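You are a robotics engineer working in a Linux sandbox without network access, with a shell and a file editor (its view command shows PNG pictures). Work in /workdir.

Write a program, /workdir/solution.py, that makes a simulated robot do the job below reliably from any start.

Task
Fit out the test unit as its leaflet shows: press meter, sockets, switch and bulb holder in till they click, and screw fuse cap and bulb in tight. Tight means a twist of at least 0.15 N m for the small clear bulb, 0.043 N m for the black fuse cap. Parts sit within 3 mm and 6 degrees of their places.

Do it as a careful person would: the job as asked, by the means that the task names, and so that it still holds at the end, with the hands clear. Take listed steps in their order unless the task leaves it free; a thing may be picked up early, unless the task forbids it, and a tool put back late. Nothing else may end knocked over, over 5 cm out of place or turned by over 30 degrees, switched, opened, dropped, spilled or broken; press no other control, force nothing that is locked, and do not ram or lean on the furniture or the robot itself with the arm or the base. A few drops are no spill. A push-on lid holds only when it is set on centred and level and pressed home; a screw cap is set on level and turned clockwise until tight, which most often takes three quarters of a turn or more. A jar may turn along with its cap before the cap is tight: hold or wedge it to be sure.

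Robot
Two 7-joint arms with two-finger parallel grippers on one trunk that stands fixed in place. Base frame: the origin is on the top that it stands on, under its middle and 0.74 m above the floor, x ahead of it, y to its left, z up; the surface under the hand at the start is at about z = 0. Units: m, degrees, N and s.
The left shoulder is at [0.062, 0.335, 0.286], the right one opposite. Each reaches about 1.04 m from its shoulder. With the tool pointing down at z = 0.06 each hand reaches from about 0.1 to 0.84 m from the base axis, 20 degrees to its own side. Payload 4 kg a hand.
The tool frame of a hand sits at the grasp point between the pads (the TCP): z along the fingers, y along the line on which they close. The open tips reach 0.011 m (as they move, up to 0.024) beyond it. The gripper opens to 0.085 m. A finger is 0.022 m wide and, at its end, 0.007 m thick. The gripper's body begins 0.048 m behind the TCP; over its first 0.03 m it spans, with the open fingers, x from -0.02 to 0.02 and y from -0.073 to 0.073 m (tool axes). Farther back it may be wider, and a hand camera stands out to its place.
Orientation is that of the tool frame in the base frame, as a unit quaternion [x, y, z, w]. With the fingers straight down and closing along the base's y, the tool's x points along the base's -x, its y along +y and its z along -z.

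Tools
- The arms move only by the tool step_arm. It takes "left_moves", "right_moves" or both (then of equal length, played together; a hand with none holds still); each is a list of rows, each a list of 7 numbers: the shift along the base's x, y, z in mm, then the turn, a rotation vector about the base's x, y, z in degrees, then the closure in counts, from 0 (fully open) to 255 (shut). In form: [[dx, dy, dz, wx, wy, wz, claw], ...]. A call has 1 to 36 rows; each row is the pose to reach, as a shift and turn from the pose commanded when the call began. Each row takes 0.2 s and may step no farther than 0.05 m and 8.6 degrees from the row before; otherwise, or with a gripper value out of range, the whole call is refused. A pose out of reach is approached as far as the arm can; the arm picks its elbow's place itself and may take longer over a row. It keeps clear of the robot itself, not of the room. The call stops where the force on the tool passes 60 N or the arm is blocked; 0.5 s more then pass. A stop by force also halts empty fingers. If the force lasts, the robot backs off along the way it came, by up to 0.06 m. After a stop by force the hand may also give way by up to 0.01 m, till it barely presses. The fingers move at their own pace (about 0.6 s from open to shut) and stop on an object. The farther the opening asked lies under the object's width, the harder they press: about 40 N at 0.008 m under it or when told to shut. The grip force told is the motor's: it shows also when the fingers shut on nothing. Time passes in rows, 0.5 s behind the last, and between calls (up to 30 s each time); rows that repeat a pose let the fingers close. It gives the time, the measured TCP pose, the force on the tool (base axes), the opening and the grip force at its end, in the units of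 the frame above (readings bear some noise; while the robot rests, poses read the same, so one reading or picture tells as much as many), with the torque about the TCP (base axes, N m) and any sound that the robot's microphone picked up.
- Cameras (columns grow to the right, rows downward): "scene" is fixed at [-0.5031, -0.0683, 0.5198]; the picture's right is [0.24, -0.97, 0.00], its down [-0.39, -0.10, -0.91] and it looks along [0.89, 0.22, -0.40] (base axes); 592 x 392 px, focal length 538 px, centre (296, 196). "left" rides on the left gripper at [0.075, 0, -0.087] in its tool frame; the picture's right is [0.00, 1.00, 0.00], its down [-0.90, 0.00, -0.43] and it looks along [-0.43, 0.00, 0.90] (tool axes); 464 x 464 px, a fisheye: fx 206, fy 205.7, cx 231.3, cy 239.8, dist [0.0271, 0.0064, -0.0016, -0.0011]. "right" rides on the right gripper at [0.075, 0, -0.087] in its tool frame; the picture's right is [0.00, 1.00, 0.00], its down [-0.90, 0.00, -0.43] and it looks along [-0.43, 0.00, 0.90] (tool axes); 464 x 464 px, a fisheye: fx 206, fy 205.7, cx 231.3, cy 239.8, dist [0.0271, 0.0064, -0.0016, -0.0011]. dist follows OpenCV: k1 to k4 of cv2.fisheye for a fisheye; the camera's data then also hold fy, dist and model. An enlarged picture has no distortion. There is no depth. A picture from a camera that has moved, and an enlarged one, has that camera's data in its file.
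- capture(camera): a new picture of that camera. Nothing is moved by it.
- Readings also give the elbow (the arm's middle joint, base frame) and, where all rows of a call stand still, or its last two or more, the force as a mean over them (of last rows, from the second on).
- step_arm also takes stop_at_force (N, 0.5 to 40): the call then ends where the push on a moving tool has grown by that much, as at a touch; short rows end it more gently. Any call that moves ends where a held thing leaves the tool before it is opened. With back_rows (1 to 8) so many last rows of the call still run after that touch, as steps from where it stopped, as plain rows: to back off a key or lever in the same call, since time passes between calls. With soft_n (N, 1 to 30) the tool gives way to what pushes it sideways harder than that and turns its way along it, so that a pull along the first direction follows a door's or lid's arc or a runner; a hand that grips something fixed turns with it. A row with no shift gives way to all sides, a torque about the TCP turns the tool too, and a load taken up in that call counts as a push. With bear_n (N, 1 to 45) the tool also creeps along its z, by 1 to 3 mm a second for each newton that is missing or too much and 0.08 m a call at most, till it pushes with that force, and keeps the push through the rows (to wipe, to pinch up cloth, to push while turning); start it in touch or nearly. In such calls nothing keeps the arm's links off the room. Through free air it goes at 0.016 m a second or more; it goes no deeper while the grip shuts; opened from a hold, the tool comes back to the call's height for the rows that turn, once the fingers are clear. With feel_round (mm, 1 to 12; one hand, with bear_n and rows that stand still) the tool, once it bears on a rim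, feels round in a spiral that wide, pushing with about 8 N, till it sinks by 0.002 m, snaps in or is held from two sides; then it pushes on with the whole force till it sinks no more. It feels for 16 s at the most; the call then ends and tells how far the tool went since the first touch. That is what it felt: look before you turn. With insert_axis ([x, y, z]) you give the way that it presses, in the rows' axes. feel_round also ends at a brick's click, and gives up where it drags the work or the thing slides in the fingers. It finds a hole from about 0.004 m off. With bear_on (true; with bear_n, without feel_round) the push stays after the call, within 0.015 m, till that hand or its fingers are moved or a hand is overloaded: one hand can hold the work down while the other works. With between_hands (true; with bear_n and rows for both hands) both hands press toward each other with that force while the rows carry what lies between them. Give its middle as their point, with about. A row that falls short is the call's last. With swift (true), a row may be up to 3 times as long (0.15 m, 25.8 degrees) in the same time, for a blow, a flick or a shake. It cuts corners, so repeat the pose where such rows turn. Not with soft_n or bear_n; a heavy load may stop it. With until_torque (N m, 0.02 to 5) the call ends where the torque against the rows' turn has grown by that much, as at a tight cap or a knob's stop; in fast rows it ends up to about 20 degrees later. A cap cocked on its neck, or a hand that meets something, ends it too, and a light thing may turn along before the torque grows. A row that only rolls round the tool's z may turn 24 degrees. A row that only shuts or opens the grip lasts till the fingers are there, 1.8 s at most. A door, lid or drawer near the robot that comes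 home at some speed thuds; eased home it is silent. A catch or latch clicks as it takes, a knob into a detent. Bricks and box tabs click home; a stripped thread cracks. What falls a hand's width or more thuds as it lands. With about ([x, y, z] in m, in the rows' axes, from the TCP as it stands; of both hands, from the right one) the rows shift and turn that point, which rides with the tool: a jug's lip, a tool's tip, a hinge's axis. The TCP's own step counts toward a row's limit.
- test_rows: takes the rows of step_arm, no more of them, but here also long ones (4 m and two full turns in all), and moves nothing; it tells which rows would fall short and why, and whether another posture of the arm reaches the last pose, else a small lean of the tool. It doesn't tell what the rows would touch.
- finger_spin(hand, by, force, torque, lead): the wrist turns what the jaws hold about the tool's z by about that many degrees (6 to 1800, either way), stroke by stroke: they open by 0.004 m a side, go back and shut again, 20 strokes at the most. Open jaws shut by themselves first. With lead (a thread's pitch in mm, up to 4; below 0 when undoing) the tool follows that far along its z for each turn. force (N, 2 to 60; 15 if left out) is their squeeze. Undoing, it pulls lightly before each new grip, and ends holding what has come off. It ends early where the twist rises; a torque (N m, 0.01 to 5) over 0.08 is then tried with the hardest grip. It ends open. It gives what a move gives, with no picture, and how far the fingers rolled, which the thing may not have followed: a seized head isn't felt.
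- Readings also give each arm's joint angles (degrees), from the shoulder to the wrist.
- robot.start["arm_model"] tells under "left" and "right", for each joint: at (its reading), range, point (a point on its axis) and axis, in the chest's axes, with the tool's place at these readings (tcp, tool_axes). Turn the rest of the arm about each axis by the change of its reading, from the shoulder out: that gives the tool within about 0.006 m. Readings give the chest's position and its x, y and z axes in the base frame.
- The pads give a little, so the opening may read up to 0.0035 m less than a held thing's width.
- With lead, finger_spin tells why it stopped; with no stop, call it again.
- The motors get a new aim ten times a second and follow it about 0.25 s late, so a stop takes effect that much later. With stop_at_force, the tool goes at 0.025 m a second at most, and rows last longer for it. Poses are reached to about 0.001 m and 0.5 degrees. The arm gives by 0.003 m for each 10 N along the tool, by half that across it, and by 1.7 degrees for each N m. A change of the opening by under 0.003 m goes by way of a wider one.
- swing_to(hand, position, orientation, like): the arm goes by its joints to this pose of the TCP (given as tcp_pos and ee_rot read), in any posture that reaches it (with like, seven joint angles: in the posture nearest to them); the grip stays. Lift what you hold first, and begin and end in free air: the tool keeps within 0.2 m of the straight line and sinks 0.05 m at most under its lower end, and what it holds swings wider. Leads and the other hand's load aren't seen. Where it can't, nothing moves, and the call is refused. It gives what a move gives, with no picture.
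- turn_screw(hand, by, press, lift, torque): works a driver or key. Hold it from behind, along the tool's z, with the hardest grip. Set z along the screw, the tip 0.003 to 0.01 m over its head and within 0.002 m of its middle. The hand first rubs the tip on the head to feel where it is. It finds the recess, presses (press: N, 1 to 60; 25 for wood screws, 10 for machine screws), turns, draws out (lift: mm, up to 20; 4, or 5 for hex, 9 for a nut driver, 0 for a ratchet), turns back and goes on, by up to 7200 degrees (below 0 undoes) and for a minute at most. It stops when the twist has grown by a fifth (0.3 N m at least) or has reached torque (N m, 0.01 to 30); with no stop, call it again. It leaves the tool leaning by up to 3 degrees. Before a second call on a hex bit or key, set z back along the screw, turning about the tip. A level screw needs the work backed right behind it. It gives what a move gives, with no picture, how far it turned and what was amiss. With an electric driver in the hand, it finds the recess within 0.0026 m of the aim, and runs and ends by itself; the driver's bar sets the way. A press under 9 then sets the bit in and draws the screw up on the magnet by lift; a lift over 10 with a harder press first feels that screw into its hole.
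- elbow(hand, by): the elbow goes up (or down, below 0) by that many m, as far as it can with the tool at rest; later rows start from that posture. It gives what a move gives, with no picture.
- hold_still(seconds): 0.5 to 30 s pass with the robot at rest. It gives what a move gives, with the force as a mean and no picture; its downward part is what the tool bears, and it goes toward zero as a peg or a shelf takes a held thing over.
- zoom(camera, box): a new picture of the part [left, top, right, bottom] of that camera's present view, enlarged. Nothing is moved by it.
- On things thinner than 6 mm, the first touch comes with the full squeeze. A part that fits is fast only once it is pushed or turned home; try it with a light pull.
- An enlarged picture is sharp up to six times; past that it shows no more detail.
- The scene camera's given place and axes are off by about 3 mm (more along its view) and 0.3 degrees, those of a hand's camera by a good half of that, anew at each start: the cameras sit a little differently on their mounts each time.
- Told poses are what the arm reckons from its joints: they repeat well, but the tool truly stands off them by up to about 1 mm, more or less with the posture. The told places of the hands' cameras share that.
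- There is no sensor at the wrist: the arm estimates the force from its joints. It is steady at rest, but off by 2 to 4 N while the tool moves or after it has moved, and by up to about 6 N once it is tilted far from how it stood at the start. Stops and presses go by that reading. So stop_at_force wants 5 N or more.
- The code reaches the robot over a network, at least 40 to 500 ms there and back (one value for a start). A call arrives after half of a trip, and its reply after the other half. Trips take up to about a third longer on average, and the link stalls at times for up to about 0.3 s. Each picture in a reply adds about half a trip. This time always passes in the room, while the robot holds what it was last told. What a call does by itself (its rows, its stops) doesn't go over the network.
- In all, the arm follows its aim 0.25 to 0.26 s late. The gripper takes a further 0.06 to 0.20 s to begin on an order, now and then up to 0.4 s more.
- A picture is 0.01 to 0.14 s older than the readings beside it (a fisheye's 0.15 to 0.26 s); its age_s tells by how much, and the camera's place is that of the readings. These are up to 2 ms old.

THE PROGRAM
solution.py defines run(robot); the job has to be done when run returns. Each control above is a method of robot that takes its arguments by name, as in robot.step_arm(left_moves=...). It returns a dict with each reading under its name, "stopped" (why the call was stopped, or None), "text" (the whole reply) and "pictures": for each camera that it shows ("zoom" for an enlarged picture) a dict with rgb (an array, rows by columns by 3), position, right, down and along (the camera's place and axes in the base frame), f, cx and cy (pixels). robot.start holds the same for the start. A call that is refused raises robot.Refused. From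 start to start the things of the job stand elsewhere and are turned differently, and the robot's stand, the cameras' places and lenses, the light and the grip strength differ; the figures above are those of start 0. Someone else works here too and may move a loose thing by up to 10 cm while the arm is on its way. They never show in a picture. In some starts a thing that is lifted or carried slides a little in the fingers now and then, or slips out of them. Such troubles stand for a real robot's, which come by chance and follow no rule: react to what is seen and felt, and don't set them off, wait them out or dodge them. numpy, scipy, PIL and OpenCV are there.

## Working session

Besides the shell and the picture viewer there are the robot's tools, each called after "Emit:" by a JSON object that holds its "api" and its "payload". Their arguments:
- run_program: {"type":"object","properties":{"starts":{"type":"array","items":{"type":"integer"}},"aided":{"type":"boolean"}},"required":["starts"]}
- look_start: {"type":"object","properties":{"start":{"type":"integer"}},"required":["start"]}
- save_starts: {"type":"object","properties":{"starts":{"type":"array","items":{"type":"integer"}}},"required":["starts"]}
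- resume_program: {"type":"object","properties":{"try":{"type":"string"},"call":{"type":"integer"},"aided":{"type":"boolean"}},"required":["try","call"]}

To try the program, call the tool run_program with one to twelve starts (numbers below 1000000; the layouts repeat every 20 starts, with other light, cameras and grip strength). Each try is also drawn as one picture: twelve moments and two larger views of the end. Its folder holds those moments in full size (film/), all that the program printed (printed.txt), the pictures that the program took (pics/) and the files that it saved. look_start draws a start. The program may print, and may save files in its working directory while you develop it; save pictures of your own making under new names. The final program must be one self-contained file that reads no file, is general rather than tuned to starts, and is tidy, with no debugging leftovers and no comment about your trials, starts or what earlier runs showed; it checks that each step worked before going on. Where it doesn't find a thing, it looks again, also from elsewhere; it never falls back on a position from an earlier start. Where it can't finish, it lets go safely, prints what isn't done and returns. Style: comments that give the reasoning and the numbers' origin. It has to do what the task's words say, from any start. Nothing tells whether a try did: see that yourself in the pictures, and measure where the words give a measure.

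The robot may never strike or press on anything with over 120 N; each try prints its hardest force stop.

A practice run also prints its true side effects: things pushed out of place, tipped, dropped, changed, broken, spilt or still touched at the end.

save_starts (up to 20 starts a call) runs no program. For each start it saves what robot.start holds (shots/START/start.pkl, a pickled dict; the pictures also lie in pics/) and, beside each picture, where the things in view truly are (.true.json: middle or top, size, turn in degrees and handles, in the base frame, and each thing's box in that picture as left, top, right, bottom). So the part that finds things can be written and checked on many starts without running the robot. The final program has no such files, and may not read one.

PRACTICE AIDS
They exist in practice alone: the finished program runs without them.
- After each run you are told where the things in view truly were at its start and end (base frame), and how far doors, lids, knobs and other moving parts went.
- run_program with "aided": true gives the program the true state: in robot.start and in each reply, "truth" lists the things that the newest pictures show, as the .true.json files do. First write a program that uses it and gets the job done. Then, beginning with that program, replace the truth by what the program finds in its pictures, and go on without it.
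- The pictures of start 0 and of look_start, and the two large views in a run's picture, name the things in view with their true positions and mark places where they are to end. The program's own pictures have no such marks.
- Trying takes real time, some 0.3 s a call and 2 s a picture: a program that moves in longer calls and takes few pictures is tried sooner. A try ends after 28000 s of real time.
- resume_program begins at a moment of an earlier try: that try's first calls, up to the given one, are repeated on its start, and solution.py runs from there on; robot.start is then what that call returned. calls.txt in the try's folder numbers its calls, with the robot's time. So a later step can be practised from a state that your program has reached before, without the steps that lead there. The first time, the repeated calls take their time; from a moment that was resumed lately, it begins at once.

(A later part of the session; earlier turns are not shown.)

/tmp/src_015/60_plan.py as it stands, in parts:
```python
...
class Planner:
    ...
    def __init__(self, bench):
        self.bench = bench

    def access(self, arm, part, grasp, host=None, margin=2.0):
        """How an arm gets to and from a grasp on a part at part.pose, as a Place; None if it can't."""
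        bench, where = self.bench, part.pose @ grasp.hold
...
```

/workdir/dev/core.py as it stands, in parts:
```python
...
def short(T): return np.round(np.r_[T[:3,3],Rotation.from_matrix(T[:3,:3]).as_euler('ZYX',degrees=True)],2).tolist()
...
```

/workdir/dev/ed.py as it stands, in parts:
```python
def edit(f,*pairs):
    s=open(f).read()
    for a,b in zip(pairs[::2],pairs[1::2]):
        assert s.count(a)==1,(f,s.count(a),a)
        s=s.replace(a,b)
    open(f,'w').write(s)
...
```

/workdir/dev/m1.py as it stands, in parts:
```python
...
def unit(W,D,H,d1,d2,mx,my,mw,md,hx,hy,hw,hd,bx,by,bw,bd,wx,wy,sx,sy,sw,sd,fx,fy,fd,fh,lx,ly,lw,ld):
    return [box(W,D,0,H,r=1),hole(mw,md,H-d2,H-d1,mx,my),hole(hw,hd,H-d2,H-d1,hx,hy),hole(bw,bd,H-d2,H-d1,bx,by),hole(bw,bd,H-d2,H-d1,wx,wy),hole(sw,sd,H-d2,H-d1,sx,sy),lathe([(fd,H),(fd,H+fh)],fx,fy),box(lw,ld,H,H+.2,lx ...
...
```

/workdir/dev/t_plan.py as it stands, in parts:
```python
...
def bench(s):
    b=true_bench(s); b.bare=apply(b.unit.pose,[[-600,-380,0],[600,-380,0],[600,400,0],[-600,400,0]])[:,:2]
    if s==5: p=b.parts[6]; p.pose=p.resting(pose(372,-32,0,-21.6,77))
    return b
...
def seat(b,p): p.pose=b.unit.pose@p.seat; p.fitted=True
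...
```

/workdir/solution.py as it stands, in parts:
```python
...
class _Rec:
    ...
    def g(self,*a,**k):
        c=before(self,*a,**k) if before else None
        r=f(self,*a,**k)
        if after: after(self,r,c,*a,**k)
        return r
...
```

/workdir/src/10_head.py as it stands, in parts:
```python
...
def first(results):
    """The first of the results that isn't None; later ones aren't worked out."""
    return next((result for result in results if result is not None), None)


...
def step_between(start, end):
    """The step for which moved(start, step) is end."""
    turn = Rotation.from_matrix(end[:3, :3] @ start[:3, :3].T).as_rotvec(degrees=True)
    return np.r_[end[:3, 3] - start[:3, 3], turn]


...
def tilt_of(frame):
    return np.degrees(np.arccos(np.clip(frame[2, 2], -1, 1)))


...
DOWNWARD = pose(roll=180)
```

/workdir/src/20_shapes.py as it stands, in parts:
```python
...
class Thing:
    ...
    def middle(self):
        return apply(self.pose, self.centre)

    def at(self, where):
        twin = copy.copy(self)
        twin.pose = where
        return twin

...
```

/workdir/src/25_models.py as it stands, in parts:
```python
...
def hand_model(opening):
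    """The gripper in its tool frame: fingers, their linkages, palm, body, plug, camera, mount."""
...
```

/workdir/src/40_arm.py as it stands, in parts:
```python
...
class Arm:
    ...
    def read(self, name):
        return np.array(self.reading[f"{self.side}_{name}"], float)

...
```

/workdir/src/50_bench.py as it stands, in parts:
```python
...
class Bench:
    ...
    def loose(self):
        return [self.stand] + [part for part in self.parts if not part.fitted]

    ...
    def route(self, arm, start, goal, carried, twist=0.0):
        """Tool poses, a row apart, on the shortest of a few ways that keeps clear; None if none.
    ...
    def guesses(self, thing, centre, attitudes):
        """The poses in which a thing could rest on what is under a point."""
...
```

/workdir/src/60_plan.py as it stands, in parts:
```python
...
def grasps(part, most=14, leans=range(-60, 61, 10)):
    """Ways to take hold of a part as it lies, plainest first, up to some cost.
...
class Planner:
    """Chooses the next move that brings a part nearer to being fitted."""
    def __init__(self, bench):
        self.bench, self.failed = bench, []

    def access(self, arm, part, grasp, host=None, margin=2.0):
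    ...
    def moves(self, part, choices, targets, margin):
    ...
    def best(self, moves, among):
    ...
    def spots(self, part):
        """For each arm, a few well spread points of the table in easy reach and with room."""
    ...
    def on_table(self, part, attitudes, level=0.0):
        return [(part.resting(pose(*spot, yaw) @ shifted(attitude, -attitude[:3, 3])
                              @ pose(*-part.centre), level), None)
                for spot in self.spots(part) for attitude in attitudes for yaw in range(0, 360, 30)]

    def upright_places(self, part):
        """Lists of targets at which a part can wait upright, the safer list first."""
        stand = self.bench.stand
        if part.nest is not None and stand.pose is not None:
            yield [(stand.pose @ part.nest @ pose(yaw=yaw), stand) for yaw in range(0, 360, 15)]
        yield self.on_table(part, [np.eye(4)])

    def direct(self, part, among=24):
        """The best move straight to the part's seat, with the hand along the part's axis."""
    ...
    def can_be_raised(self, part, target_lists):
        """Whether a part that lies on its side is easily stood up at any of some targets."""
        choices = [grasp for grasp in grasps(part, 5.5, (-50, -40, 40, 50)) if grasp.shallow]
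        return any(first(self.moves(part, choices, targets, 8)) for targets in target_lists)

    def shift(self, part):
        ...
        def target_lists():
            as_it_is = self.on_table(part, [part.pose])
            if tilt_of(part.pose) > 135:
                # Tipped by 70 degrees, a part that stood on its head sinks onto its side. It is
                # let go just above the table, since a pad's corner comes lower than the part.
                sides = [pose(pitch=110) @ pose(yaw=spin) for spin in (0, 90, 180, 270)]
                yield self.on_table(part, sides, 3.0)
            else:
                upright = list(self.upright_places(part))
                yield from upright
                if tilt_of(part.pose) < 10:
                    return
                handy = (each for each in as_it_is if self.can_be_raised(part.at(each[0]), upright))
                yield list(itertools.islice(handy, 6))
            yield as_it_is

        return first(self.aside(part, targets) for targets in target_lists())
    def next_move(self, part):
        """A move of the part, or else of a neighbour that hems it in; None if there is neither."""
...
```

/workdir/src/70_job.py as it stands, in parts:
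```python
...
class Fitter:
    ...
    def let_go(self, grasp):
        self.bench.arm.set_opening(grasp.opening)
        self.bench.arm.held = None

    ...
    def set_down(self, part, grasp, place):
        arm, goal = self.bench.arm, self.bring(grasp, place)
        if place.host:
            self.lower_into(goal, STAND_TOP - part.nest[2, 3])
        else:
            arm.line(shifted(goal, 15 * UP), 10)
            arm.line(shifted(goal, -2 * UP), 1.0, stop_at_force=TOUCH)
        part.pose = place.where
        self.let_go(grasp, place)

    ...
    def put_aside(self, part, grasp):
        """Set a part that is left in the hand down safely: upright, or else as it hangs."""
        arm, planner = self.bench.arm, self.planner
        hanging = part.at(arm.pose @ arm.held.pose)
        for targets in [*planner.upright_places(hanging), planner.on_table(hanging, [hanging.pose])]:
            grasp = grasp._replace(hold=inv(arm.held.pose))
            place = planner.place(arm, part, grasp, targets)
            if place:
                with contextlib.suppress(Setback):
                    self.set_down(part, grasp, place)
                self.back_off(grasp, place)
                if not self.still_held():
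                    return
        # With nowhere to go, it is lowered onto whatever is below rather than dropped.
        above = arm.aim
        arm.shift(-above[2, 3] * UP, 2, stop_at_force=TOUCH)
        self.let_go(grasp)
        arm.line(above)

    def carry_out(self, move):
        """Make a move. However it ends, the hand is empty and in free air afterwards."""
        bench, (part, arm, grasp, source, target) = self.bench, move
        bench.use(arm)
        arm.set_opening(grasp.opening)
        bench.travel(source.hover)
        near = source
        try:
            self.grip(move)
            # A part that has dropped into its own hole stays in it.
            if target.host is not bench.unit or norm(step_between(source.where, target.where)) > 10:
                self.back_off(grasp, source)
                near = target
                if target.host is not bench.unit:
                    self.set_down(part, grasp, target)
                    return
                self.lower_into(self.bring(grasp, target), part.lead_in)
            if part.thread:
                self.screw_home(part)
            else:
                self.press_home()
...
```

```bash
cd /workdir && cat src/50_bench.py; cat dev/t_plan.py
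```

```text
# -------------------------------------------------------------------------------------- the bench

FREE = 12.0  # the distance kept from everything at travelling speed
LINK_SLACK = 25.0  # kept in addition by the links, whose place is only roughly known
OVERHEAD = 130.0  # a height of the TCP at which the fingers pass over any loose thing
RECOGNISED = 0.6  # the least merit with which a thing counts as found
CERTAIN = 0.7  # a merit that the wrong thing, or a wrong way of lying, hardly reaches
STILL_THERE = 0.45  # the least share of its outline that shows a thing; chance gives about 0.3


class Bench:
    """What is known of the things on the table, and how the arms look at them and pass them.

    One arm works at a time, while the other is parked.
    """

    def __init__(self, robot):
        self.arms = [Arm(robot, "right"), Arm(robot, "left")]
        self.table = Thing("table", [block(4000, 4000, (-40, 0), TABLE)], np.eye(4))
        self.bare = np.empty((0, 2))  # the corners of the area that was seen to be table
        self.viewpoints = []
        self.unit, self.stand = Thing("unit", UNIT), Thing("stand", STAND)
        self.leaflet = Thing("leaflet", LEAFLET, plain=False)
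        self.wall = Thing("wall", [box((-900, 900), (0, 900), (0, 1200), PAPER)], plain=False)
        self.parts = parts_in_order()

    def loose(self):
        return [self.stand] + [part for part in self.parts if not part.fitted]

    def missing(self):
        return [thing for thing in self.loose() if thing.pose is None]

    def things(self, *but):
        """The things in the room whose places are known."""
        names = [thing.name for thing in but]
        return [thing for thing in (self.unit, self.stand, *self.parts, self.leaflet, TRUNK,
                                    self.wall, self.table)
                if thing.pose is not None and thing.name not in names]

    def scenery(self, *but):
        return self.things(*but) + self.arms[0].body() + self.arms[1].body()

    def past_edge(self, points):
        """How far points lie outside the area that was seen to be table."""
        sides = ConvexHull(self.bare).equations
        return (points[..., :2] @ sides[:, :2].T + sides[:, 2]).max(-1)

    # .................................................................................... moving

    def clearance(self, arm, where, carried, things, passing=False):
        """The least distance that an arm keeps at a tool pose, up to FREE; -1 if out of reach.

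        carried: the hand and what it holds, posed in the tool frame.
        """
        angles = arm.angles_for(where, passing)
        if angles is None:
            return -1.0
        least = FREE
        for thing in carried:
            least = thing.at(where @ thing.pose).gap(things, least)
        if least > 0:
            other = self.arms[arm is self.arms[0]]
            parked = other.links(other.parked)
            least = carried[0].at(where).gap(parked, least)
            tall = parked + [each for each in (self.leaflet, self.wall) if each.pose is not None]
            for link, more in zip(arm.links(angles), ([], [TRUNK], [TRUNK])):
                least = link.gap(tall + more, least + LINK_SLACK) - LINK_SLACK
        return least

    def route(self, arm, start, goal, carried, twist=0.0):
        """Tool poses, a row apart, on the shortest of a few ways that keeps clear; None if none.

        twist: the wrist's last joint at the start.
        """
        def state(where, near=0.0):
            # The wrist can't turn on past its limit, so yaw is counted from the arm's heading.
            turns = Rotation.from_matrix((where @ DOWNWARD)[:3, :3]).as_euler("ZYX", degrees=True)
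            middle = heading_of(where[:3, 3] - arm.shoulder) + near
            return np.r_[where[:3, 3], middle + wrapped(turns[0] - middle), turns[1:]]

        def raised(end, height):
            return np.r_[end[:2], max(end[2], height), end[3:]]

        def over_hub(end, height):
            aside = end[3] - heading_of(end[:3] - arm.shoulder)
            return np.r_[arm.hub[:2, 3], height, arm.ready[0] + aside, 0, 0]

        def rows(way):
            for one, two in zip(way, way[1:]):
                count = np.ceil(max(norm(two[:3] - one[:3]) / 30, abs(two - one)[3:].sum() / 7.5))
                for each in np.linspace(one, two, int(count) + 1)[1:]:
                    yield pose(*each) @ DOWNWARD

        begin, end, things = state(start, -twist), state(goal), self.things(*carried)
        # If it can, the hand stays above wherever a loose thing may have been moved to.
        ways = []
        for floor in (OVERHEAD, 0):
            ways += sorted(
                ([begin, raised(begin, up), *middle, raised(end, down), end]
                 for height in (OVERHEAD, 180, 220, 270, 330)
                 for middle in ([], [over_hub(begin, height), over_hub(end, height)])
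                 for up, down in itertools.product({floor, height}, repeat=2)),
                key=lambda way: norm(np.diff(way, axis=0)[:, :3], axis=1).sum())
        # A hand that is already nearer to something than it should be may at least move away.
        needed = min(FREE - 3, self.clearance(arm, start, carried, things, True) - 0.5)
        for way in {np.array(way).tobytes(): way for way in ways}.values():
            if all(self.clearance(arm, where, carried, things, True) >= min(needed + k, FREE - 3)
                   for k, where in enumerate(rows(way))):
                return list(rows(way))
        return None

    def travel(self, goal):
        arm = self.arm
        carried = [arm.hand, arm.held] if arm.held else [arm.hand]
        poses = self.route(arm, arm.aim, goal, carried, arm.angles[6])
        if poses is None:
            raise Setback("there is no clear way for the hand")
        if not arm.follow(poses):
            raise Setback(f"the hand was stopped on its way ({arm.reading['stopped']})")
        arm.raise_elbow()

    def withdraw(self):
        self.travel(self.arm.hub)

    def use(self, arm):
        if arm is not self.arm:
            self.withdraw()
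            self.arm.swing(self.arm.parked)
            self.arm = arm
            arm.swing(arm.ready)

    def go_and_look(self, targets, slants, distance):
        """Bring a camera to where it sees some points, from the first slant that allows it."""
        centre, options = targets.mean(0), []
        things = [thing for thing in self.things() if norm(thing.middle - centre) > 15]
        for (rank, slant), azimuth in itertools.product(enumerate(slants), range(0, 360, 20)):
            eye = apply(pose(*centre, azimuth, slant), distance * UP)
            reach = entries(things, eye, unit_length(targets - eye)).min(0)
            hidden = np.mean(reach < norm(targets - eye, axis=1) - 2)
            # Things show best against the table, and looking again helps only from elsewhere.
            cluttered = np.mean(eye[2] + reach * unit_length(targets - eye)[:, 2] > 1)
            stale = sum(norm(eye - used) < 150 and norm(centre - seen) < 30
                        for used, seen in self.viewpoints)
            cost = 20 * hidden + 3 * cluttered + 5 * stale + 4 * rank
            # Turned 60 degrees aside, the camera looks past its own fingers.
            for arm, aside in itertools.product(self.arms, (-60, 60)):
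                where = pose(*eye, azimuth + aside) @ DOWNWARD @ pose(*-arm.mount[:3, 3])
                angles = arm.angles_for(where)
                if angles is not None and abs(angles[6]) < 130:
                    way = norm(step_between(arm.pose, where)) / 300 if arm is self.arm else 4
                    options.append((cost + strain(angles) + way, arm, where, eye))
        for _, arm, where, eye in sorted(options, key=lambda option: option[0]):
            if (self.clearance(arm, where, [arm.hand], self.things()) >= FREE
                    and self.route(arm, arm.hub, where, [arm.hand])):
                self.viewpoints.append((eye, centre))
                self.use(arm)
                self.travel(where)
                return True
        return False

    # ................................................................................... looking

    def overview(self, view, level=0.0, cell=2.5):
        """A wide picture as a patch under the camera. It also shows how far the table goes."""
        patch = Patch(view, self.scenery(), [*view.eye[:2], level], 1.3 * view.eye[2], cell)
        # Only areas 40 mm wide count: the floor and the next bench have small blue things too.
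        seen = patch.ground[minimum_filter(patch.bare, int(40 / cell), mode="constant")]
        points = np.vstack([self.bare, seen[:, :2]])
        if len(points) > 100:
            self.bare = points[ConvexHull(points).vertices]
        return patch

    def close_up(self, centre, radius, *unknown):
        """An enlarged picture of a spot as a patch."""
        view, reach = self.arm.zoom(centre, radius + 20), radius + 30
        return Patch(view, self.scenery(*unknown), centre, reach, max(1.0, reach / 55))

    def refine(self, thing, around=None, radius=None, shift=3.0, turn=3.0):
        """Measure a thing anew from where the camera is. Tells whether it is still there."""
        view = self.arm.zoom(thing.middle if around is None else around, radius or thing.radius + 8)
        expected = thing.pose
        if tilt_of(expected) < 3:
            expected = pose(*expected[:3, 3], heading_of(expected[:3, 0]))
        if abs(thing.resting(expected)[2, 3] - expected[2, 3]) < 3:  # it is on the table
            expected = thing.resting(expected)
        match = fit(thing, view, self.scenery(thing), resting(shift, turn),
                    (1.3 * shift, shift, shift / 2, 0.8, 0.5), expected)
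        if match.share > STILL_THERE:
            thing.pose = match.where
        return match.share > STILL_THERE

    def find_unit(self):
        """Find the unit from above, and the leaflet behind it. The wall is behind the leaflet."""
        def best(patch, guesses):
            return max((patch.slide(guess) for guess in guesses), key=lambda each: each[0])

        view = self.arm.capture()
        self.unit.pose = None
        patch = self.overview(view, PANEL, 4.0)
        self.unit.pose = best(patch, [self.unit.at(pose(*view.eye[:2], 0, yaw))
                                      for yaw in range(0, 360, 5)])[1]
        if not self.refine(self.unit, shift=8):
            self.unit.pose = None
            return False
        hem, behind = Thing("leaflet", LEAFLET_HEM), self.unit.pose @ pose(y=150)
        patch = Patch(view, self.scenery(), behind[:3, 3], 380, 4.0)
        share, hem.pose = best(patch, [hem.at(behind @ pose(yaw=yaw)) for yaw in range(-20, 21, 2)])
        if share < 0.3:
            return False
        self.leaflet.pose = fit(hem, view, patch.known, [20, 20, 0, 0, 0, 3], (16, 10, 6, 4)).where
        rear = apply(inv(self.unit.pose) @ self.leaflet.pose, self.leaflet.corners)[:, 1].max()
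        self.wall.pose = self.unit.pose @ pose(y=rear)
        return True

    def guesses(self, thing, centre, attitudes):
        """The poses in which a thing could rest on what is under a point."""
        ground = [each for each in self.things(thing)
                  if each in (self.table, self.unit, self.stand) or getattr(each, "fitted", False)]
        level = 100 - entries(ground, np.r_[centre[:2], 100], -UP[None]).min()
        for tilt, spin in attitudes:
            for yaw in range(0, 360 if tilt % 180 else thing.repeat, 15):
                where = pose(*centre, yaw, tilt) @ pose(yaw=spin) @ pose(*-thing.centre)
                yield thing.at(thing.resting(where, level))

    def in_holes(self, centre):
        """The parts that could sit near a point in their own holes, in the unit or the stand."""
        holes = [(part, host, hole) for part in self.parts if not part.fitted for host, hole in (
            (self.unit, part.seat), (self.unit, part.perch), (self.stand, part.nest))]
        placed = [part.at(host.pose @ hole) for part, host, hole in holes
                  if hole is not None and host.pose is not None]
        return [part for part in placed if norm((part.middle - centre)[:2]) < 25]

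    def identify(self, patches, hunches=()):
        """Which loose things some pictures of one spot may show, and how they lie; best first."""
        def ranked(things):
            # Of the many fallen poses one may match a little better by chance.
            return sorted(things, key=lambda each: 0.03 * (tilt_of(each.pose) > 10) - each.merit)

        def candidates(things, fallen):
            guesses = [guess for thing in things for guess in
                       self.guesses(thing, newest.centre, thing.fallen if fallen else [(0, 0)])]
            return [judged(guess, patches) for guess in newest.likeliest(guesses)]

        newest = patches[0]
        found = [judged(thing, patches) for thing in [*hunches, *self.in_holes(newest.centre)]]
        found = ranked(found + candidates(self.loose(), False))
        found = ranked(found + candidates(found[:1] if found[0].merit > 0.8 else self.loose(), True))
        if len(patches) > 1 and found[0].merit < CERTAIN:
            # It may lean on something. It takes more than one picture to tell how.
            for thing in found[:4]:
                for patch in 3 * patches:
                    thing = judged(thing, [patch], [3, 3, 3, 12, 12, 12])
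                found.append(judged(thing, patches))
        return ranked(found)

    def believe(self, twin):
        """Take over the pose of a thing's twin, unless it is better known to be elsewhere."""
        thing = next(thing for thing in self.loose() if thing.name == twin.name)
        if twin.merit < RECOGNISED or self.past_edge(twin.middle) > 20 or (
                thing.pose is not None and twin.merit < thing.merit and not self.is_gone(thing)):
            return False
        thing.pose, thing.merit = twin.pose, twin.merit
        return True

    def is_gone(self, thing, view=None):
        """Whether a picture plainly shows that a thing is no longer where it was."""
        if not self.arm.wide_view().shows_point(thing.middle):
            return False
        view = view or self.arm.zoom(thing.middle, thing.radius + 20)
        patch = Patch(view, self.scenery(thing), thing.middle, 2 * thing.radius, 1.5)
        explained, in_sight = patch.explained(thing)
        return (in_sight > 0.5 and explained < 0.1 and
                fit(thing, view, patch.known, resting(3, 3), (4, 3, 1.5, 0.5)).share < STILL_THERE)

    def scan(self):
        """Take a wide picture, forget what it shows to be gone, and identify what is new in it.

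        Gives the places that look a little like something but where nothing was recognised.
        """
        view, tried, puzzles = self.arm.capture(), [], []
        for thing in self.loose():
            if thing.pose is not None and self.is_gone(thing, view) and self.is_gone(thing):
                thing.pose = None
        # Each thing that is recognised leaves the rest of the picture easier to tell apart.
        for _ in range(16):
            patch = self.overview(view)
            spots = [(centre, radius)
                     for centre, radius in patch.strange_spots(self.past_edge(patch.ground) < 10)
                     if radius < 130 and all(norm(centre - other) > 15 for other in tried)]
            if not spots:
                break
            centre, radius = min(spots, key=lambda spot: norm(spot[0] - view.eye))
            best = self.identify([self.close_up(centre, radius)])[0]
            if not self.believe(best):
                tried.append(centre)
                puzzles += [centre] * int(best.merit > RECOGNISED / 2)
        return puzzles

    def search(self, hints=()):
        """Look over the table, from here and then at what is puzzling or hidden.

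        This yields after each picture, so that the caller can stop when it has what it wants.
        """
        grid = itertools.product(range(-200, 841, 20), range(-800, 801, 20), [10.0])
        unseen = np.array([point for point in grid if norm(point) < 880])
        for thing in self.things(*self.parts):
            for solid in thing.solids:
                unseen = unseen[solid.distance(apply(inv(thing.pose), unseen)) > 5]
        puzzles, visited = list(hints), []
        for look in range(20):
            puzzles += self.scan()
            view, scenery = self.arm.wide_view(), self.scenery()
            reach = norm(unseen - view.eye, axis=1)
            in_sight = entries(scenery, view.eye, unit_length(unseen - view.eye)).min(0) > reach
            # Beyond 45 degrees from the vertical a small part is easily overlooked.
            unseen = unseen[~(in_sight & view.shows_point(unseen) & (reach < 1.4 * view.eye[2]))]
            yield
            while True:
                left = unseen[self.past_edge(unseen) < 20]
                puzzles = [spot for spot in puzzles if all(norm(spot - v) > 30 for v in visited)]
                if puzzles and (look % 2 == 0 or not len(left)):
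                    targets = puzzles[0][None]
                    visited.append(puzzles[0])
                elif len(left):
                    # Parts are laid out around the unit, so hidden places near it count most.
                    weights = np.exp(-norm(unseen - self.unit.middle, axis=1) / 150)
                    best = left[((norm(left[:, None] - unseen, axis=2) < 110) @ weights).argmax()]
                    close = norm(unseen - best, axis=1) < 70
                    targets, unseen = unseen[close], unseen[~close]
                else:
                    return
                if self.go_and_look(targets, (20, 35, 5), 350):
                    break

    def get_ready(self):
        """Bring both arms into a known posture, calibrate their cameras and find everything."""
        for arm in self.arms:
            # A swing may sink by 50 mm, and the leaflet stands 265 mm high.
            arm.shift(max(0, 350 - arm.pose[2, 3]) * UP, 20)
        right, left = self.arms
        left.calibrate()
        left.swing(left.parked)
        right.swing(right.ready)
        right.calibrate()
        for turn in (0, 20, -15, 35):
            if turn:
                right.swing(right.ready + [turn, 0, 0, 0, 0, 0, 0])
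            if self.find_unit():
                break
        else:
            raise Setback("the test unit and its leaflet were not found")
        for _ in self.search():
            if not self.missing():
                return

    def confirm(self, part):
        """Make sure of a part from close by. Tells whether it is about where it was thought to be.

        A slanted view also shows how a foot is turned under a wider top. A fallen part is looked
        at from several sides, since from one of them it may resemble another way of lying.
        """
        before, patches = part.at(part.pose), []
        found = [before]
        for _ in range(3):
            self.go_and_look(apply(part.pose, part.corners), (50, 35, 15), 300)
            patches.insert(0, self.close_up(part.middle, part.radius, part))
            found = self.identify(patches, found[:4])
            best = found[0]
            enough = len(patches) > 1 or tilt_of(best.pose) + tilt_of(before.pose) < 10
            if best.merit < RECOGNISED / 2 or best.merit > CERTAIN and enough:
                break
        part.pose = None
        self.believe(best)
        return part.pose is not None and norm(part.middle - before.middle) < 20

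    def inspect(self, part, hints=()):
        """Find a part, make sure of it, and measure what stands near it from the same place."""
        for _ in itertools.chain([None], self.search(hints)):
            if any(part.pose is not None and self.confirm(part) for _ in range(2)):
                for thing in [self.unit, *self.loose()]:
                    if thing.pose is not None and part.gap([thing], 30) < 30:
                        self.refine(thing)
                self.scan()
                if part.pose is not None:
                    return
        raise Setback("it was not found")


# planner alone: how many moves from any way of lying to the seat
exec(open('/workdir/dev/core.py').read())
def bench(s):
    b=true_bench(s); b.bare=apply(b.unit.pose,[[-600,-380,0],[600,-380,0],[600,400,0],[-600,400,0]])[:,:2]
    if s==5: p=b.parts[6]; p.pose=p.resting(pose(372,-32,0,-21.6,77))
    return b
def solve(b,p):
    pl=Planner(b); out=[]; t0=time.process_time()
    for _ in range(6):
        m=pl.next_move(p)
        if not m: out.append('STUCK'); break
        g=m.grasp; out.append('%s%s%s(%.1f,%.0f,%.0f)'%('' if m.part is p else m.part.name+':',m.arm.side[0],m.target.host.name[0].upper() if m.target.host else round(tilt_of(m.target.where)),g.cost,m.source.cost,m.target.cost)); b.arm=m.arm
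        m.part.pose=m.target.where if m.target.host else m.part.resting(m.target.where)
        if 105<tilt_of(m.part.pose)<115: W=m.part.pose; F=pose(*m.part.middle,heading_of(W[:3,2])); m.part.pose=m.part.resting(F@pose(pitch=m.part.fallen[0][0]-110)@inv(F)@W)
        if m.target.host is b.unit: break
    else: out.append('LOOP')
    return ' '.join(out)+' %.0fs'%(time.process_time()-t0)
def seat(b,p): p.pose=b.unit.pose@p.seat; p.fitted=True
if sys.argv[1]=='starts':
    for s in map(int,sys.argv[2:]):
        b=bench(s); o=[]
        for p in b.parts:
            r=solve(b,p); seat(b,p)
            if r.count(' ')>1 or 'STUCK' in r: o.append(p.name+' '+r)
        print(s,o,flush=True)
else:
    for seed in map(int,sys.argv[2:]):
      rng=np.random.default_rng(seed)
      for i in (0,1,3,4,5,6):
        for tilt,spin in parts_in_order()[i].fallen[:3]:
            s=rng.integers(20); b=bench(s); p=b.parts[i]
            for q in b.parts[:i]: seat(b,q)
            c0=p.middle
            while 1:
                c=c0+(b.unit.middle-c0)*rng.uniform()+rng.normal(0,30,3); G=list(b.guesses(p,c,[(tilt,spin)])); p.pose=pose(*c)@pose(yaw=rng.uniform(0,360))@pose(*-c)@G[0].pose
                if p.gap(b.things(p,b.table),5)>-.5: break
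            print(seed,s,p.name,tilt,spin,p.middle.round(),'gap%.0f'%p.gap(b.things(p,b.table),50),solve(b,p),flush=True)
```

```bash
cd /workdir && cat dev/ed.py && cat > /tmp/e.py <<'EOF'
exec(open('/workdir/dev/ed.py').read())
edit('70_job.py',
'''        self.let_go(grasp, place)''','''        self.let_go(grasp)''',
'''            # A part that has dropped into its own hole stays in it.
            if target.host is not bench.unit or norm(step_between(source.where, target.where)) > 10:
''','''            # A part that has dropped into its own hole stays in it.
            way = step_between(source.where, target.where)
            if target.host is not bench.unit or norm(way[:2]) > 3 or way[2] < -3:
''')
EOF
python /tmp/e.py; cat dev/core.py; export OMP_NUM_THREADS=1 OPENBLAS_NUM_THREADS=1; (python dev/t_plan.py fall 1 > /tmp/p1.log 2>&1 &  python dev/t_plan.py fall 10 > /tmp/p2.log 2>&1; wait); cat /tmp/p1.log /tmp/p2.log
```

```text
def edit(f,*pairs):
    s=open(f).read()
    for a,b in zip(pairs[::2],pairs[1::2]):
        assert s.count(a)==1,(f,s.count(a),a)
        s=s.replace(a,b)
    open(f,'w').write(s)
def between(f,a,b,new):
    s=open(f).read(); i=s.index(a); j=s.index(b,i) if b else len(s)
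    open(f,'w').write(s[:i]+new+s[j:])
import glob,pickle,sys
for _f in sorted(glob.glob('/workdir/src/[1-8]*.py')): exec(compile(open(_f).read(),_f,'exec'))
def told(c):
    T=np.eye(4); T[:3,3]=np.array(c['position'])*1000; T[:3,:3]=Rotation.from_matrix(np.stack([c['right'],c['down'],c['along']],1)).as_matrix(); return T
def mkview(c,mount=(0,)*6): return View(c,told(c)@moved(np.eye(4),np.array(mount,float)))
def tcp(c):
    T=np.eye(4); T[:3,3]=c['p']*1000; T[:3,:3]=c['R']; return T
def draw(view,things,others=(),text=''):
    im=(255*(view.rgb[...,::-1]/255.)**.7).astype(np.uint8).copy()
    for t in things:
        P,_,_=visible_outline(t,[o for o in [*things,*others] if o is not t],view.eye)
        for p in view.project(P): cv2.circle(im,tuple(np.round(p*8).astype(int).tolist()),5,(0,255,0),-1,cv2.LINE_AA,3)
    cv2.putText(im,text,(3,12),0,.45,(0,255,255),1)
    return im
def grid(ims,n,out='/workdir/view/a.png',sc=1):
    ims=[cv2.resize(i,None,fx=sc,fy=sc,interpolation=cv2.INTER_AREA) for i in ims]
    while len(ims)%n: ims.append(ims[0]*0)
    cv2.imwrite(out,np.vstack([np.hstack(ims[i:i+n]) for i in range(0,len(ims),n)]))
def short(T): return np.round(np.r_[T[:3,3],Rotation.from_matrix(T[:3,:3]).as_euler('ZYX',degrees=True)],2).tolist()
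np.set_printoptions(suppress=True,linewidth=200,precision=2)

import json,time
NAMES={'panel meter':'meter','black socket module':'black socket','white socket module':'white socket','red switch module':'switch','black fuse cap':'fuse cap','white bulb holder':'bulb holder','small clear bulb':'bulb','bulb stand':'stand','test unit leaflet':'leaflet'}
def truth_of(s):
    T={}
    for c in ('scene','right','left'):
        for t in json.load(open(f'/workdir/shots/{s%20}/pics/000_{c}.true.json'))['things']:
            if t['name'] in NAMES: T[NAMES[t['name']]]=t
    if s%20==14: T['bulb holder']=dict(centre=[-.061,-.146,.019],yaw=0,tilt=0)
    return T
class Still:
    class Refused(Exception): pass
    def __init__(s,start): s.start=pickle.load(open(f'/workdir/shots/{start}/start.pkl','rb'))
def true_bench(s):
    b=Bench(Still(s%20)); T=truth_of(s)
    for t in b.loose():
        d=T[t.name]; c=1000*np.array(d['centre'])
        t.pose=t.resting(pose(*c,d['yaw'],d['tilt'])@pose(*-t.centre))
    if s%20==5: p=b.parts[6]; p.pose=p.resting(pose(372,-32,0,-21.6,77))
    b.unit.pose=b.stand.pose@pose(-225,-60)
    d=T['leaflet']; c=1000*np.array(d['centre']); b.leaflet.pose=pose(*c[:2],0,d['yaw'])@pose(y=-96)
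    rear=apply(inv(b.unit.pose)@b.leaflet.pose,b.leaflet.corners)[:,1].max(); b.wall.pose=b.unit.pose@pose(y=rear)
    return b
1 9 meter 79 0 [340.  70.  82.] gap0 r0(2.0,1,2) lU(0.0,1,2) 2s
1 10 meter 79 90 [308. 157.  76.] gap-0 r0(2.0,2,2) lU(0.0,1,2) 2s
1 16 meter 180 0 [452. 232.  14.] gap32 r110(1.3,2,2) l0(11.9,2,5) lU(0.0,1,1) 6s
1 10 black socket 79 0 [387. 154.  16.] gap4 r79(5.3,3,1) r79(0.7,1,1) r79(0.7,1,1) r79(0.7,1,1) r79(0.7,1,1) r79(0.7,1,1) LOOP 64s
1 17 black socket 79 90 [409. 153.  18.] gap45 r0(1.3,1,4) lU(0.0,1,1) 2s
1 9 black socket 180 0 [521. 244.  14.] gap2 r110(2.6,1,1) r79(0.7,2,1) r0(6.6,3,3) lU(0.0,1,1) 12s
1 6 switch 79 0 [284. 188.   9.] gap1 r79(12.0,2,2) l0(3.3,1,4) lU(0.0,1,2) 7s
1 9 switch 79 90 [297. 245.  12.] gap33 r0(6.0,3,2) lU(0.0,1,2) 1s
1 17 switch 180 0 [295.  -6.  68.] gap0 l110(4.6,4,1) l79(0.0,2,1) l0(2.0,4,1) lU(0.0,1,2) 9s
1 0 fuse cap 90 0 [ 241. -129.    9.] gap-0 l90(6.0,4,1) l90(0.7,1,1) l90(0.7,1,1) l90(0.7,1,1) l90(0.7,1,1) l90(0.7,1,1) LOOP 69s
1 15 fuse cap 180 0 [251. -52.  16.] gap3 l110(7.9,2,4) l0(11.4,3,1) rU(0.0,1,1) 11s
1 16 bulb holder 94 0 [308. 133.  86.] gap0 r0(4.6,2,2) lU(0.0,1,1) 3s
1 17 bulb holder 94 45 [308.  27.  86.] gap-0 r0(4.0,2,3) lU(0.0,1,1) 3s
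1 3 bulb holder 180 0 [219. 202.  18.] gap2 r180(5.2,2,1) r110(1.3,1,1) l94(0.0,1,2) r0(2.7,2,2) lU(0.0,1,1) 16s
1 11 bulb 77 0 [263. -28.  19.] gap12 rS(2.8,3,1) rU(0.0,1,1) 3s
10 15 meter 79 0 [464. 158.  26.] gap46 l0(3.3,1,4) lU(0.0,1,1) 2s
10 19 meter 79 90 [275. 105.  76.] gap-0 r0(2.0,1,2) lU(0.0,1,2) 2s
10 1 meter 180 0 [344.  83.  70.] gap-0 r110(0.7,2,3) l79(0.0,1,1) l0(3.3,1,4) lU(0.0,1,2) 6s
10 6 black socket 79 0 [365. 159.  72.] gap0 r0(1.3,2,3) lU(0.0,1,2) 1s
10 12 black socket 79 90 [321.  51.  74.] gap0 r0(2.0,4,2) lU(0.0,1,2) 2s
10 6 black socket 180 0 [459. 213.  14.] gap21 r110(0.7,2,3) l79(0.0,1,1) l0(3.3,1,4) lU(0.0,1,1) 4s
10 10 switch 79 0 [ 207. -147.    9.] gap2 r79(2.6,3,1) r79(0.7,1,1) r79(0.7,1,1) r79(0.7,1,1) r79(0.7,1,1) r79(0.7,1,1) LOOP 62s
10 2 switch 79 90 [338. 143.  68.] gap-0 r0(3.3,4,1) rU(0.0,2,1) 2s
10 8 switch 180 0 [469. -19.  12.] gap6 r110(6.6,9,1) l0(1.3,1,4) lU(0.0,1,2) 4s
10 11 fuse cap 90 0 [376.  88.  65.] gap0 rS(6.0,5,4) rU(0.0,4,1) 2s
10 15 fuse cap 180 0 [258.   7.  72.] gap-0 r110(4.7,2,2) l90(0.0,1,2) rS(4.7,2,4) rU(0.0,6,1) 14s
10 14 bulb holder 94 0 [ 92. -82.  21.] gap6 r94(11.5,5,1) r0(2.7,1,3) lU(0.0,1,1) 19s
10 12 bulb holder 94 45 [306. 114.  86.] gap0 r0(4.0,3,1) lU(0.0,1,1) 2s
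10 9 bulb holder 180 0 [144.  37.  18.] gap50 r110(1.3,1,2) r94(1.5,2,1) r0(2.7,1,3) lU(0.0,1,1) 9s
10 12 bulb 77 0 [221.  85.  75.] gap0 lS(6.8,2,3) lU(0.0,1,1) 3sTraceback (most recent call last):
  File "/tmp/e.py", line 2, in <module>
    edit('70_job.py',
    ~~~~^^^^^^^^^^^^^
    '''        self.let_go(grasp, place)''','''        self.let_go(grasp)''',
    ^^^^^^^^^^^^^^^^^^^^^^^^^^^^^^^^^^^^^^^^^^^^^^^^^^^^^^^^^^^^^^^^^^^^^^^^^
    ...<4 lines>...
                if target.host is not bench.unit or norm(way[:2]) > 3 or way[2] < -3:
                ^^^^^^^^^^^^^^^^^^^^^^^^^^^^^^^^^^^^^^^^^^^^^^^^^^^^^^^^^^^^^^^^^^^^^
    ''')
    ^^^^
  File "<string>", line 2, in edit
FileNotFoundError: [Errno 2] No such file or directory: '70_job.py'
```

```bash
cd /workdir/src && python /tmp/e.py; cd ..; export OMP_NUM_THREADS=1 OPENBLAS_NUM_THREADS=1; cat > /tmp/d.py <<'EOF'
import sys; sys.argv=['x','starts']
exec(open('/workdir/dev/t_plan.py').read())
for s,i,att in ((10,1,(79,0)),(0,4,(90,0))):
    b=bench(s); p=b.parts[i]
    for q in b.parts[:i]: seat(b,q)
    pl=Planner(b)
    print('unit',short(b.unit.pose),[(q.name,q.middle.round()) for q in b.loose()])
    sp=list(pl.spots(p)); print(sp)
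    p.pose=list(b.guesses(p,sp[0],[att]))[0].pose
    up=list(pl.upright_places(p))
    for w,_ in up[-1][::3]: print(short(w),'direct',pl.direct(p.at(w),2) is not None)
    for w,_ in pl.on_table(p,[p.pose]):
        if pl.can_be_raised(p.at(w),up): print('handy',short(w))
EOF
python /tmp/d.py
```

```text
unit [255.67, 100.53, 0.0, -135.0, 0.0, 0.0] [('stand', array([ 139., -101.,   13.])), ('black socket', array([568., 254.,  16.])), ('white socket', array([295., 345.,  16.])), ('switch', array([ 146., -193.,   14.])), ('fuse cap', array([223., 260.,  17.])), ('bulb holder', array([275., -35.,  20.])), ('bulb', array([147., 239.,  37.]))]
[array([ 75., 155.,  10.]), array([540., 275.,  10.]), array([450., 215.,  10.]), array([540., 350.,  10.]), array([390., 260.,  10.]), array([525., 425.,  10.])]
[75.0, 155.0, 0.0, 0.0, 0.0, 0.0] direct True
[75.0, 155.0, 0.0, 90.0, 0.0, 0.0] direct True
[75.0, 155.0, 0.0, 180.0, 0.0, 0.0] direct True
[75.0, 155.0, 0.0, -90.0, 0.0, 0.0] direct True
[540.0, 290.0, 0.0, 0.0, 0.0, 0.0] direct True
[540.0, 290.0, 0.0, 90.0, 0.0, 0.0] direct True
[540.0, 290.0, 0.0, 180.0, 0.0, 0.0] direct True
[540.0, 290.0, 0.0, -90.0, 0.0, 0.0] direct True
[450.0, 215.0, 0.0, 0.0, 0.0, 0.0] direct True
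[450.0, 215.0, 0.0, 90.0, 0.0, 0.0] direct True
[450.0, 215.0, 0.0, 180.0, 0.0, 0.0] direct True
[450.0, 215.0, 0.0, -90.0, 0.0, 0.0] direct True
[540.0, 365.0, 0.0, 0.0, 0.0, 0.0] direct True
[540.0, 365.0, 0.0, 90.0, 0.0, 0.0] direct True
[540.0, 365.0, 0.0, 180.0, 0.0, 0.0] direct True
[540.0, 365.0, 0.0, -90.0, 0.0, 0.0] direct True
[390.0, 260.0, 0.0, 0.0, 0.0, 0.0] direct True
[390.0, 260.0, 0.0, 90.0, 0.0, 0.0] direct True
[390.0, 260.0, 0.0, 180.0, 0.0, 0.0] direct True
[390.0, 260.0, 0.0, -90.0, 0.0, 0.0] direct True
[525.0, 440.0, 0.0, 0.0, 0.0, 0.0] direct True
[525.0, 440.0, 0.0, 90.0, 0.0, 0.0] direct True
[525.0, 440.0, 0.0, 180.0, 0.0, 0.0] direct True
[525.0, 440.0, 0.0, -90.0, 0.0, 0.0] direct True
handy [90.46, 155.0, 13.36, 180.0, 79.0, 0.0]
handy [532.27, 276.61, 13.36, 60.0, 79.0, 0.0]
handy [540.0, 274.54, 13.36, 90.0, 79.0, -0.0]
handy [547.73, 276.61, 13.36, 120.0, 79.0, 0.0]
handy [555.46, 290.0, 13.36, 180.0, 79.0, 0.0]
handy [553.39, 297.73, 13.36, -150.0, 79.0, 0.0]
handy [547.73, 303.39, 13.36, -120.0, 79.0, 0.0]
handy [434.54, 215.0, 13.36, 0.0, 79.0, 0.0]
handy [436.61, 207.27, 13.36, 30.0, 79.0, -0.0]
handy [442.27, 201.61, 13.36, 60.0, 79.0, 0.0]
handy [450.0, 199.54, 13.36, 90.0, 79.0, -0.0]
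handy [457.73, 201.61, 13.36, 120.0, 79.0, 0.0]
handy [463.39, 207.27, 13.36, 150.0, 79.0, 0.0]
handy [465.46, 215.0, 13.36, 180.0, 79.0, 0.0]
handy [532.27, 351.61, 13.36, 60.0, 79.0, 0.0]
handy [540.0, 349.54, 13.36, 90.0, 79.0, -0.0]
handy [547.73, 351.61, 13.36, 120.0, 79.0, 0.0]
handy [553.39, 357.27, 13.36, 150.0, 79.0, 0.0]
handy [553.39, 372.73, 13.36, -150.0, 79.0, 0.0]
handy [547.73, 378.39, 13.36, -120.0, 79.0, 0.0]
handy [540.0, 380.46, 13.36, -90.0, 79.0, 0.0]
handy [374.54, 260.0, 13.36, 0.0, 79.0, 0.0]
handy [376.61, 252.27, 13.36, 30.0, 79.0, -0.0]
handy [382.27, 246.61, 13.36, 60.0, 79.0, 0.0]
handy [390.0, 244.54, 13.36, 90.0, 79.0, -0.0]
handy [390.0, 275.46, 13.36, -90.0, 79.0, 0.0]
handy [382.27, 273.39, 13.36, -60.0, 79.0, -0.0]
handy [376.61, 267.73, 13.36, -30.0, 79.0, 0.0]
handy [517.27, 426.61, 13.36, 60.0, 79.0, 0.0]
handy [525.0, 424.54, 13.36, 90.0, 79.0, -0.0]
handy [532.73, 426.61, 13.36, 120.0, 79.0, 0.0]
handy [538.39, 432.27, 13.36, 150.0, 79.0, 0.0]
handy [538.39, 447.73, 13.36, -150.0, 79.0, 0.0]
handy [532.73, 453.39, 13.36, -120.0, 79.0, 0.0]
handy [525.0, 455.46, 13.36, -90.0, 79.0, 0.0]
handy [517.27, 453.39, 13.36, -60.0, 79.0, -0.0]
unit [326.67, 171.53, 0.0, -135.0, 0.0, 0.0] [('stand', array([210., -30.,  13.])), ('fuse cap', array([ 206., -162.,   17.])), ('bulb holder', array([150., 220.,  20.])), ('bulb', array([104.,  74.,  37.]))]
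[array([ 60., 170.,  10.]), array([ 120., -145.,   10.]), array([225., 305.,  10.]), array([ 165., -205.,   10.]), array([165., 110.,  10.]), array([ 240., -235.,   10.])]
[60.0, 170.0, 0.0, 0.0, 0.0, 0.0] direct False
[60.0, 170.0, 0.0, 90.0, 0.0, 0.0] direct False
[60.0, 170.0, 0.0, 180.0, 0.0, 0.0] direct False
[60.0, 170.0, 0.0, -90.0, 0.0, 0.0] direct False
[120.0, -145.0, 0.0, 0.0, 0.0, 0.0] direct True
[120.0, -145.0, 0.0, 90.0, 0.0, 0.0] direct True
[120.0, -145.0, 0.0, 180.0, 0.0, 0.0] direct True
[120.0, -145.0, 0.0, -90.0, 0.0, 0.0] direct True
[225.0, 305.0, 0.0, 0.0, 0.0, 0.0] direct True
[225.0, 305.0, 0.0, 90.0, 0.0, 0.0] direct True
[225.0, 305.0, 0.0, 180.0, 0.0, 0.0] direct True
[225.0, 305.0, 0.0, -90.0, 0.0, 0.0] direct True
[540.0, 335.0, 0.0, 0.0, 0.0, 0.0] direct True
[540.0, 335.0, 0.0, 90.0, 0.0, 0.0] direct True
[540.0, 335.0, 0.0, 180.0, 0.0, 0.0] direct True
[540.0, 335.0, 0.0, -90.0, 0.0, 0.0] direct True
[165.0, 110.0, 0.0, 0.0, 0.0, 0.0] direct True
[165.0, 110.0, 0.0, 90.0, 0.0, 0.0] direct True
[165.0, 110.0, 0.0, 180.0, 0.0, 0.0] direct True
[165.0, 110.0, 0.0, -90.0, 0.0, 0.0] direct True
[525.0, 440.0, 0.0, 0.0, 0.0, 0.0] direct True
[525.0, 440.0, 0.0, 90.0, 0.0, 0.0] direct True
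[525.0, 440.0, 0.0, 180.0, 0.0, 0.0] direct True
[525.0, 440.0, 0.0, -90.0, 0.0, 0.0] direct True
handy [136.9, -145.0, 8.6, 180.0, 90.0, 0.0]
handy [556.9, 335.0, 8.6, 180.0, 90.0, 0.0]
handy [554.64, 343.45, 8.6, -150.0, 90.0, 0.0]
handy [539.64, 448.45, 8.6, -150.0, 90.0, 0.0]
handy [533.45, 454.64, 8.6, -120.0, 90.0, 0.0]
handy [525.0, 456.9, 8.6, -90.0, 90.0, 0.0]<sys>:0: UserWarning: Gimbal lock detected. Setting third angle to zero since it is not possible to uniquely determine all angles.
```

```bash
cd /workdir; export OMP_NUM_THREADS=1 OPENBLAS_NUM_THREADS=1; cat > /tmp/d.py <<'EOF'
import sys; sys.argv=['x','starts']
exec(open('/workdir/dev/t_plan.py').read())
for s,i,att,c in ((10,1,(79,0),(387,154,16)),(0,4,(90,0),(241,-129,9))):
  for k in (0,7):
    b=bench(s); p=b.parts[i]
    for q in b.parts[:i]: seat(b,q)
    pl=Planner(b)
    p.pose=list(b.guesses(p,np.array(c,float),[att]))[k].pose
    for _ in range(3):
        up=list(pl.upright_places(p))
        print(' at',short(p.pose),'raisable',pl.can_be_raised(p,up))
        ch=[g for g in grasps(p, 5.5, (-50, -40, 40, 50)) if g.shallow]
        for m in itertools.islice(pl.moves(p,ch,up[-1],8),3):
            hand, held = hand_model(m.grasp.opening), p.at(inv(m.grasp.hold))
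            print('    ',m.arm.side,short(m.source.hover@DOWNWARD),short(m.target.hover@DOWNWARD),b.route(m.arm,m.arm.hub,m.source.hover,[hand]) is not None,b.route(m.arm,m.source.hover,m.target.hover,[hand,held]) is not None)
        m=pl.next_move(p)
        if not m: break
        print(m.arm.side,short(m.target.where)); p.pose=m.target.where; b.arm=m.arm
        if tilt_of(p.pose)<5: break
EOF
python /tmp/d.py 2>&1 | grep -v Gimbal
```

```text
 at [371.54, 154.0, 13.36, 0.0, 79.0, 0.0] raisable False
right [540.0, 395.0, 0.0, 90.0, 0.0, 0.0]
 at [391.0, 139.07, 13.36, 105.0, 79.0, -0.0] raisable False
right [554.93, 249.0, 13.36, -165.0, 79.0, 0.0]
 at [554.93, 249.0, 13.36, -165.0, 79.0, 0.0] raisable True
     right [517.99, 239.1, 94.71, -165.0, 40.0, -0.0] [533.17, 383.17, 86.61, 60.0, -39.0, 0.0] True True
     right [517.99, 239.1, 94.71, 15.0, -40.0, -0.0] [86.83, 161.83, 86.61, 30.0, 39.0, -0.0] True True
     right [515.41, 238.41, 92.03, -165.0, 50.0, -0.0] [534.74, 310.89, 88.73, 60.0, -29.0, 0.0] True True
right [540.0, 395.0, 0.0, 60.0, 0.0, 0.0]
 at [224.1, -129.0, 8.6, 0.0, 90.0, 0.0] raisable False
left [136.9, -145.0, 8.6, 180.0, 90.0, 0.0]
 at [136.9, -145.0, 8.6, 180.0, 90.0, 0.0] raisable True
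     right [92.3, -145.0, 68.12, 180.0, 50.0, -0.0] [237.57, 297.74, 89.6, 150.0, -40.0, -0.0] False False
left [136.9, -145.0, 8.6, 180.0, 90.0, 0.0]
 at [136.9, -145.0, 8.6, 180.0, 90.0, 0.0] raisable True
     right [92.3, -145.0, 68.12, 180.0, 50.0, -0.0] [237.57, 297.74, 89.6, 150.0, -40.0, -0.0] False False
left [136.9, -145.0, 8.6, 180.0, 90.0, 0.0]
 at [245.37, -145.32, 8.6, 105.0, 90.0, 0.0] raisable False
left [181.32, -200.63, 8.6, -165.0, 90.0, 0.0]
 at [181.32, -200.63, 8.6, -165.0, 90.0, 0.0] raisable False
left [176.95, -216.95, 8.6, 135.0, 90.0, 0.0]
 at [176.95, -216.95, 8.6, 135.0, 90.0, 0.0] raisable False
left [176.95, -216.95, 8.6, 135.0, 90.0, 0.0]
```

```bash
cd /workdir/src && cat > /tmp/e.py <<'EOF'
exec(open('/workdir/dev/ed.py').read())
edit('60_plan.py',
'''        self.bench, self.failed = bench, []
''','''        self.bench = bench
        self.failed = []  # moves that have gone wrong
        self.awkward = []  # points from which a part couldn't be stood up
''',
'''        return any(first(self.moves(part, choices, targets, 8)) for targets in target_lists)
''','''        return any(self.best(self.moves(part, choices, targets, 8), 2) for targets in target_lists)
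''',
'''                handy = (each for each in as_it_is if self.can_be_raised(part.at(each[0]), upright))
                yield list(itertools.islice(handy, 6))
            yield as_it_is
''','''                yield [each for each in as_it_is if self.can_be_raised(part.at(each[0]), upright)]
            self.awkward.append(part.middle)
            yield [each for each in as_it_is
                   if norm(part.at(each[0]).middle - self.awkward, axis=1).min() > 60]
''')
EOF
python /tmp/e.py; cd ..; export OMP_NUM_THREADS=1 OPENBLAS_NUM_THREADS=1; (python dev/t_plan.py fall 1 2 3 > /tmp/p1.log 2>&1 &  python dev/t_plan.py fall 10 11 12 > /tmp/p2.log 2>&1; wait); cat /tmp/p1.log /tmp/p2.log | awk '{n=gsub(/\(/,"("); if (n>3 || /STUCK/ || /LOOP/ || /rror/) print}'; cat /tmp/p1.log /tmp/p2.log | wc -l
```

```text
1 9 black socket 180 0 [521. 244.  14.] gap2 r110(2.6,1,1) r79(2.0,1,1) r0(2.0,1,2) lU(0.0,1,1) 14s
1 17 switch 180 0 [295.  -6.  68.] gap0 l110(4.6,4,1) l79(0.0,2,1) r0(2.7,2,1) lU(0.0,1,2) 19s
1 0 fuse cap 90 0 [ 241. -129.    9.] gap-0 l90(6.0,4,1) l90(0.7,1,1) l90(0.0,1,1) r0(6.0,3,3) lU(0.0,1,2) 31s
1 3 bulb holder 180 0 [219. 202.  18.] gap2 r180(5.2,2,1) r110(1.3,1,1) l94(0.0,1,2) r0(2.7,2,2) lU(0.0,1,1) 22s
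2 11 meter 180 0 [356.  82.  70.] gap0 r110(0.7,2,4) l79(0.0,1,1) l0(2.7,1,2) lU(1.3,2,1) 13s
2 7 switch 180 0 [112.  -4.  12.] gap43 r110(1.3,1,2) l79(0.0,1,1) l0(3.3,2,4) lU(0.0,1,2) 13s
2 16 bulb holder 180 0 [226. 163.  18.] gap18 r110(2.0,1,3) r94(0.7,1,1) r0(2.7,1,3) lU(0.0,1,1) 31s
3 17 meter 180 0 [295. -24.  70.] gap0 r110(0.7,2,3) l79(0.0,1,1) l0(3.3,1,4) lU(0.0,1,2) 15s
3 15 black socket 180 0 [269. 274.  14.] gap50 r110(1.3,1,2) r79(1.3,1,2) r0(2.0,1,2) lU(0.0,1,1) 23s
3 18 switch 180 0 [ 58. 125.  12.] gap17 r110(0.7,2,3) l79(0.0,1,1) l0(3.3,2,4) lU(0.0,1,2) 10s
3 5 fuse cap 180 0 [295.  16.  73.] gap0 r110(5.3,3,1) r90(0.7,2,1) lS(5.3,1,5) lU(0.0,5,1) 14s
3 17 bulb holder 180 0 [305.  41.  83.] gap-0 r110(2.7,2,2) r94(0.0,1,1) r0(2.7,1,3) lU(0.0,1,1) 15s
10 1 meter 180 0 [344.  83.  70.] gap-0 r110(0.7,2,3) l79(0.0,1,1) l0(3.3,2,4) lU(0.0,1,2) 16s
10 6 black socket 180 0 [459. 213.  14.] gap21 r110(0.7,2,3) l79(0.0,1,1) l0(3.3,2,4) lU(0.0,1,1) 15s
10 15 fuse cap 180 0 [258.   7.  72.] gap-0 r110(4.7,2,2) l90(0.0,1,2) rS(4.7,2,4) rU(0.0,6,1) 15s
10 9 bulb holder 180 0 [144.  37.  18.] gap50 r110(1.3,1,2) r94(1.3,2,2) r0(2.7,1,3) lU(0.0,1,1) 14s
11 11 black socket 180 0 [337. 128.  70.] gap0 r110(5.3,1,2) r79(0.7,2,1) l0(2.0,2,1) lU(0.0,1,2) 12s
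11 3 switch 180 0 [242. 148.  72.] gap-0 r110(2.7,2,3) l79(0.0,1,1) l0(3.3,2,4) lU(0.0,1,2) 13s
11 9 bulb holder 180 0 [126.  22.  18.] gap50 r110(1.3,1,2) r94(1.3,2,2) r0(2.7,1,3) lU(0.0,1,1) 13s
12 17 black socket 180 0 [449. 190.  14.] gap50 r110(1.3,1,2) r79(0.7,1,1) r0(1.3,1,3) lU(0.0,2,1) 20s
12 7 switch 180 0 [185.  58.  12.] gap-0 fuse cap:rS(0.0,2,2) r180(13.9,7,1) r110(1.3,1,2) l79(0.0,1,1) l0(3.3,2,4) lU(0.0,1,2) 27s
12 19 fuse cap 180 0 [209. -64.  16.] gap18 r110(2.7,3,4) l90(0.0,1,2) rS(4.7,2,4) rU(0.0,6,1) 15s
12 13 bulb holder 180 0 [202. 181.  18.] gap50 r110(1.3,1,2) l94(0.0,1,2) r0(2.7,2,2) lU(0.0,1,1) 18s
90
```

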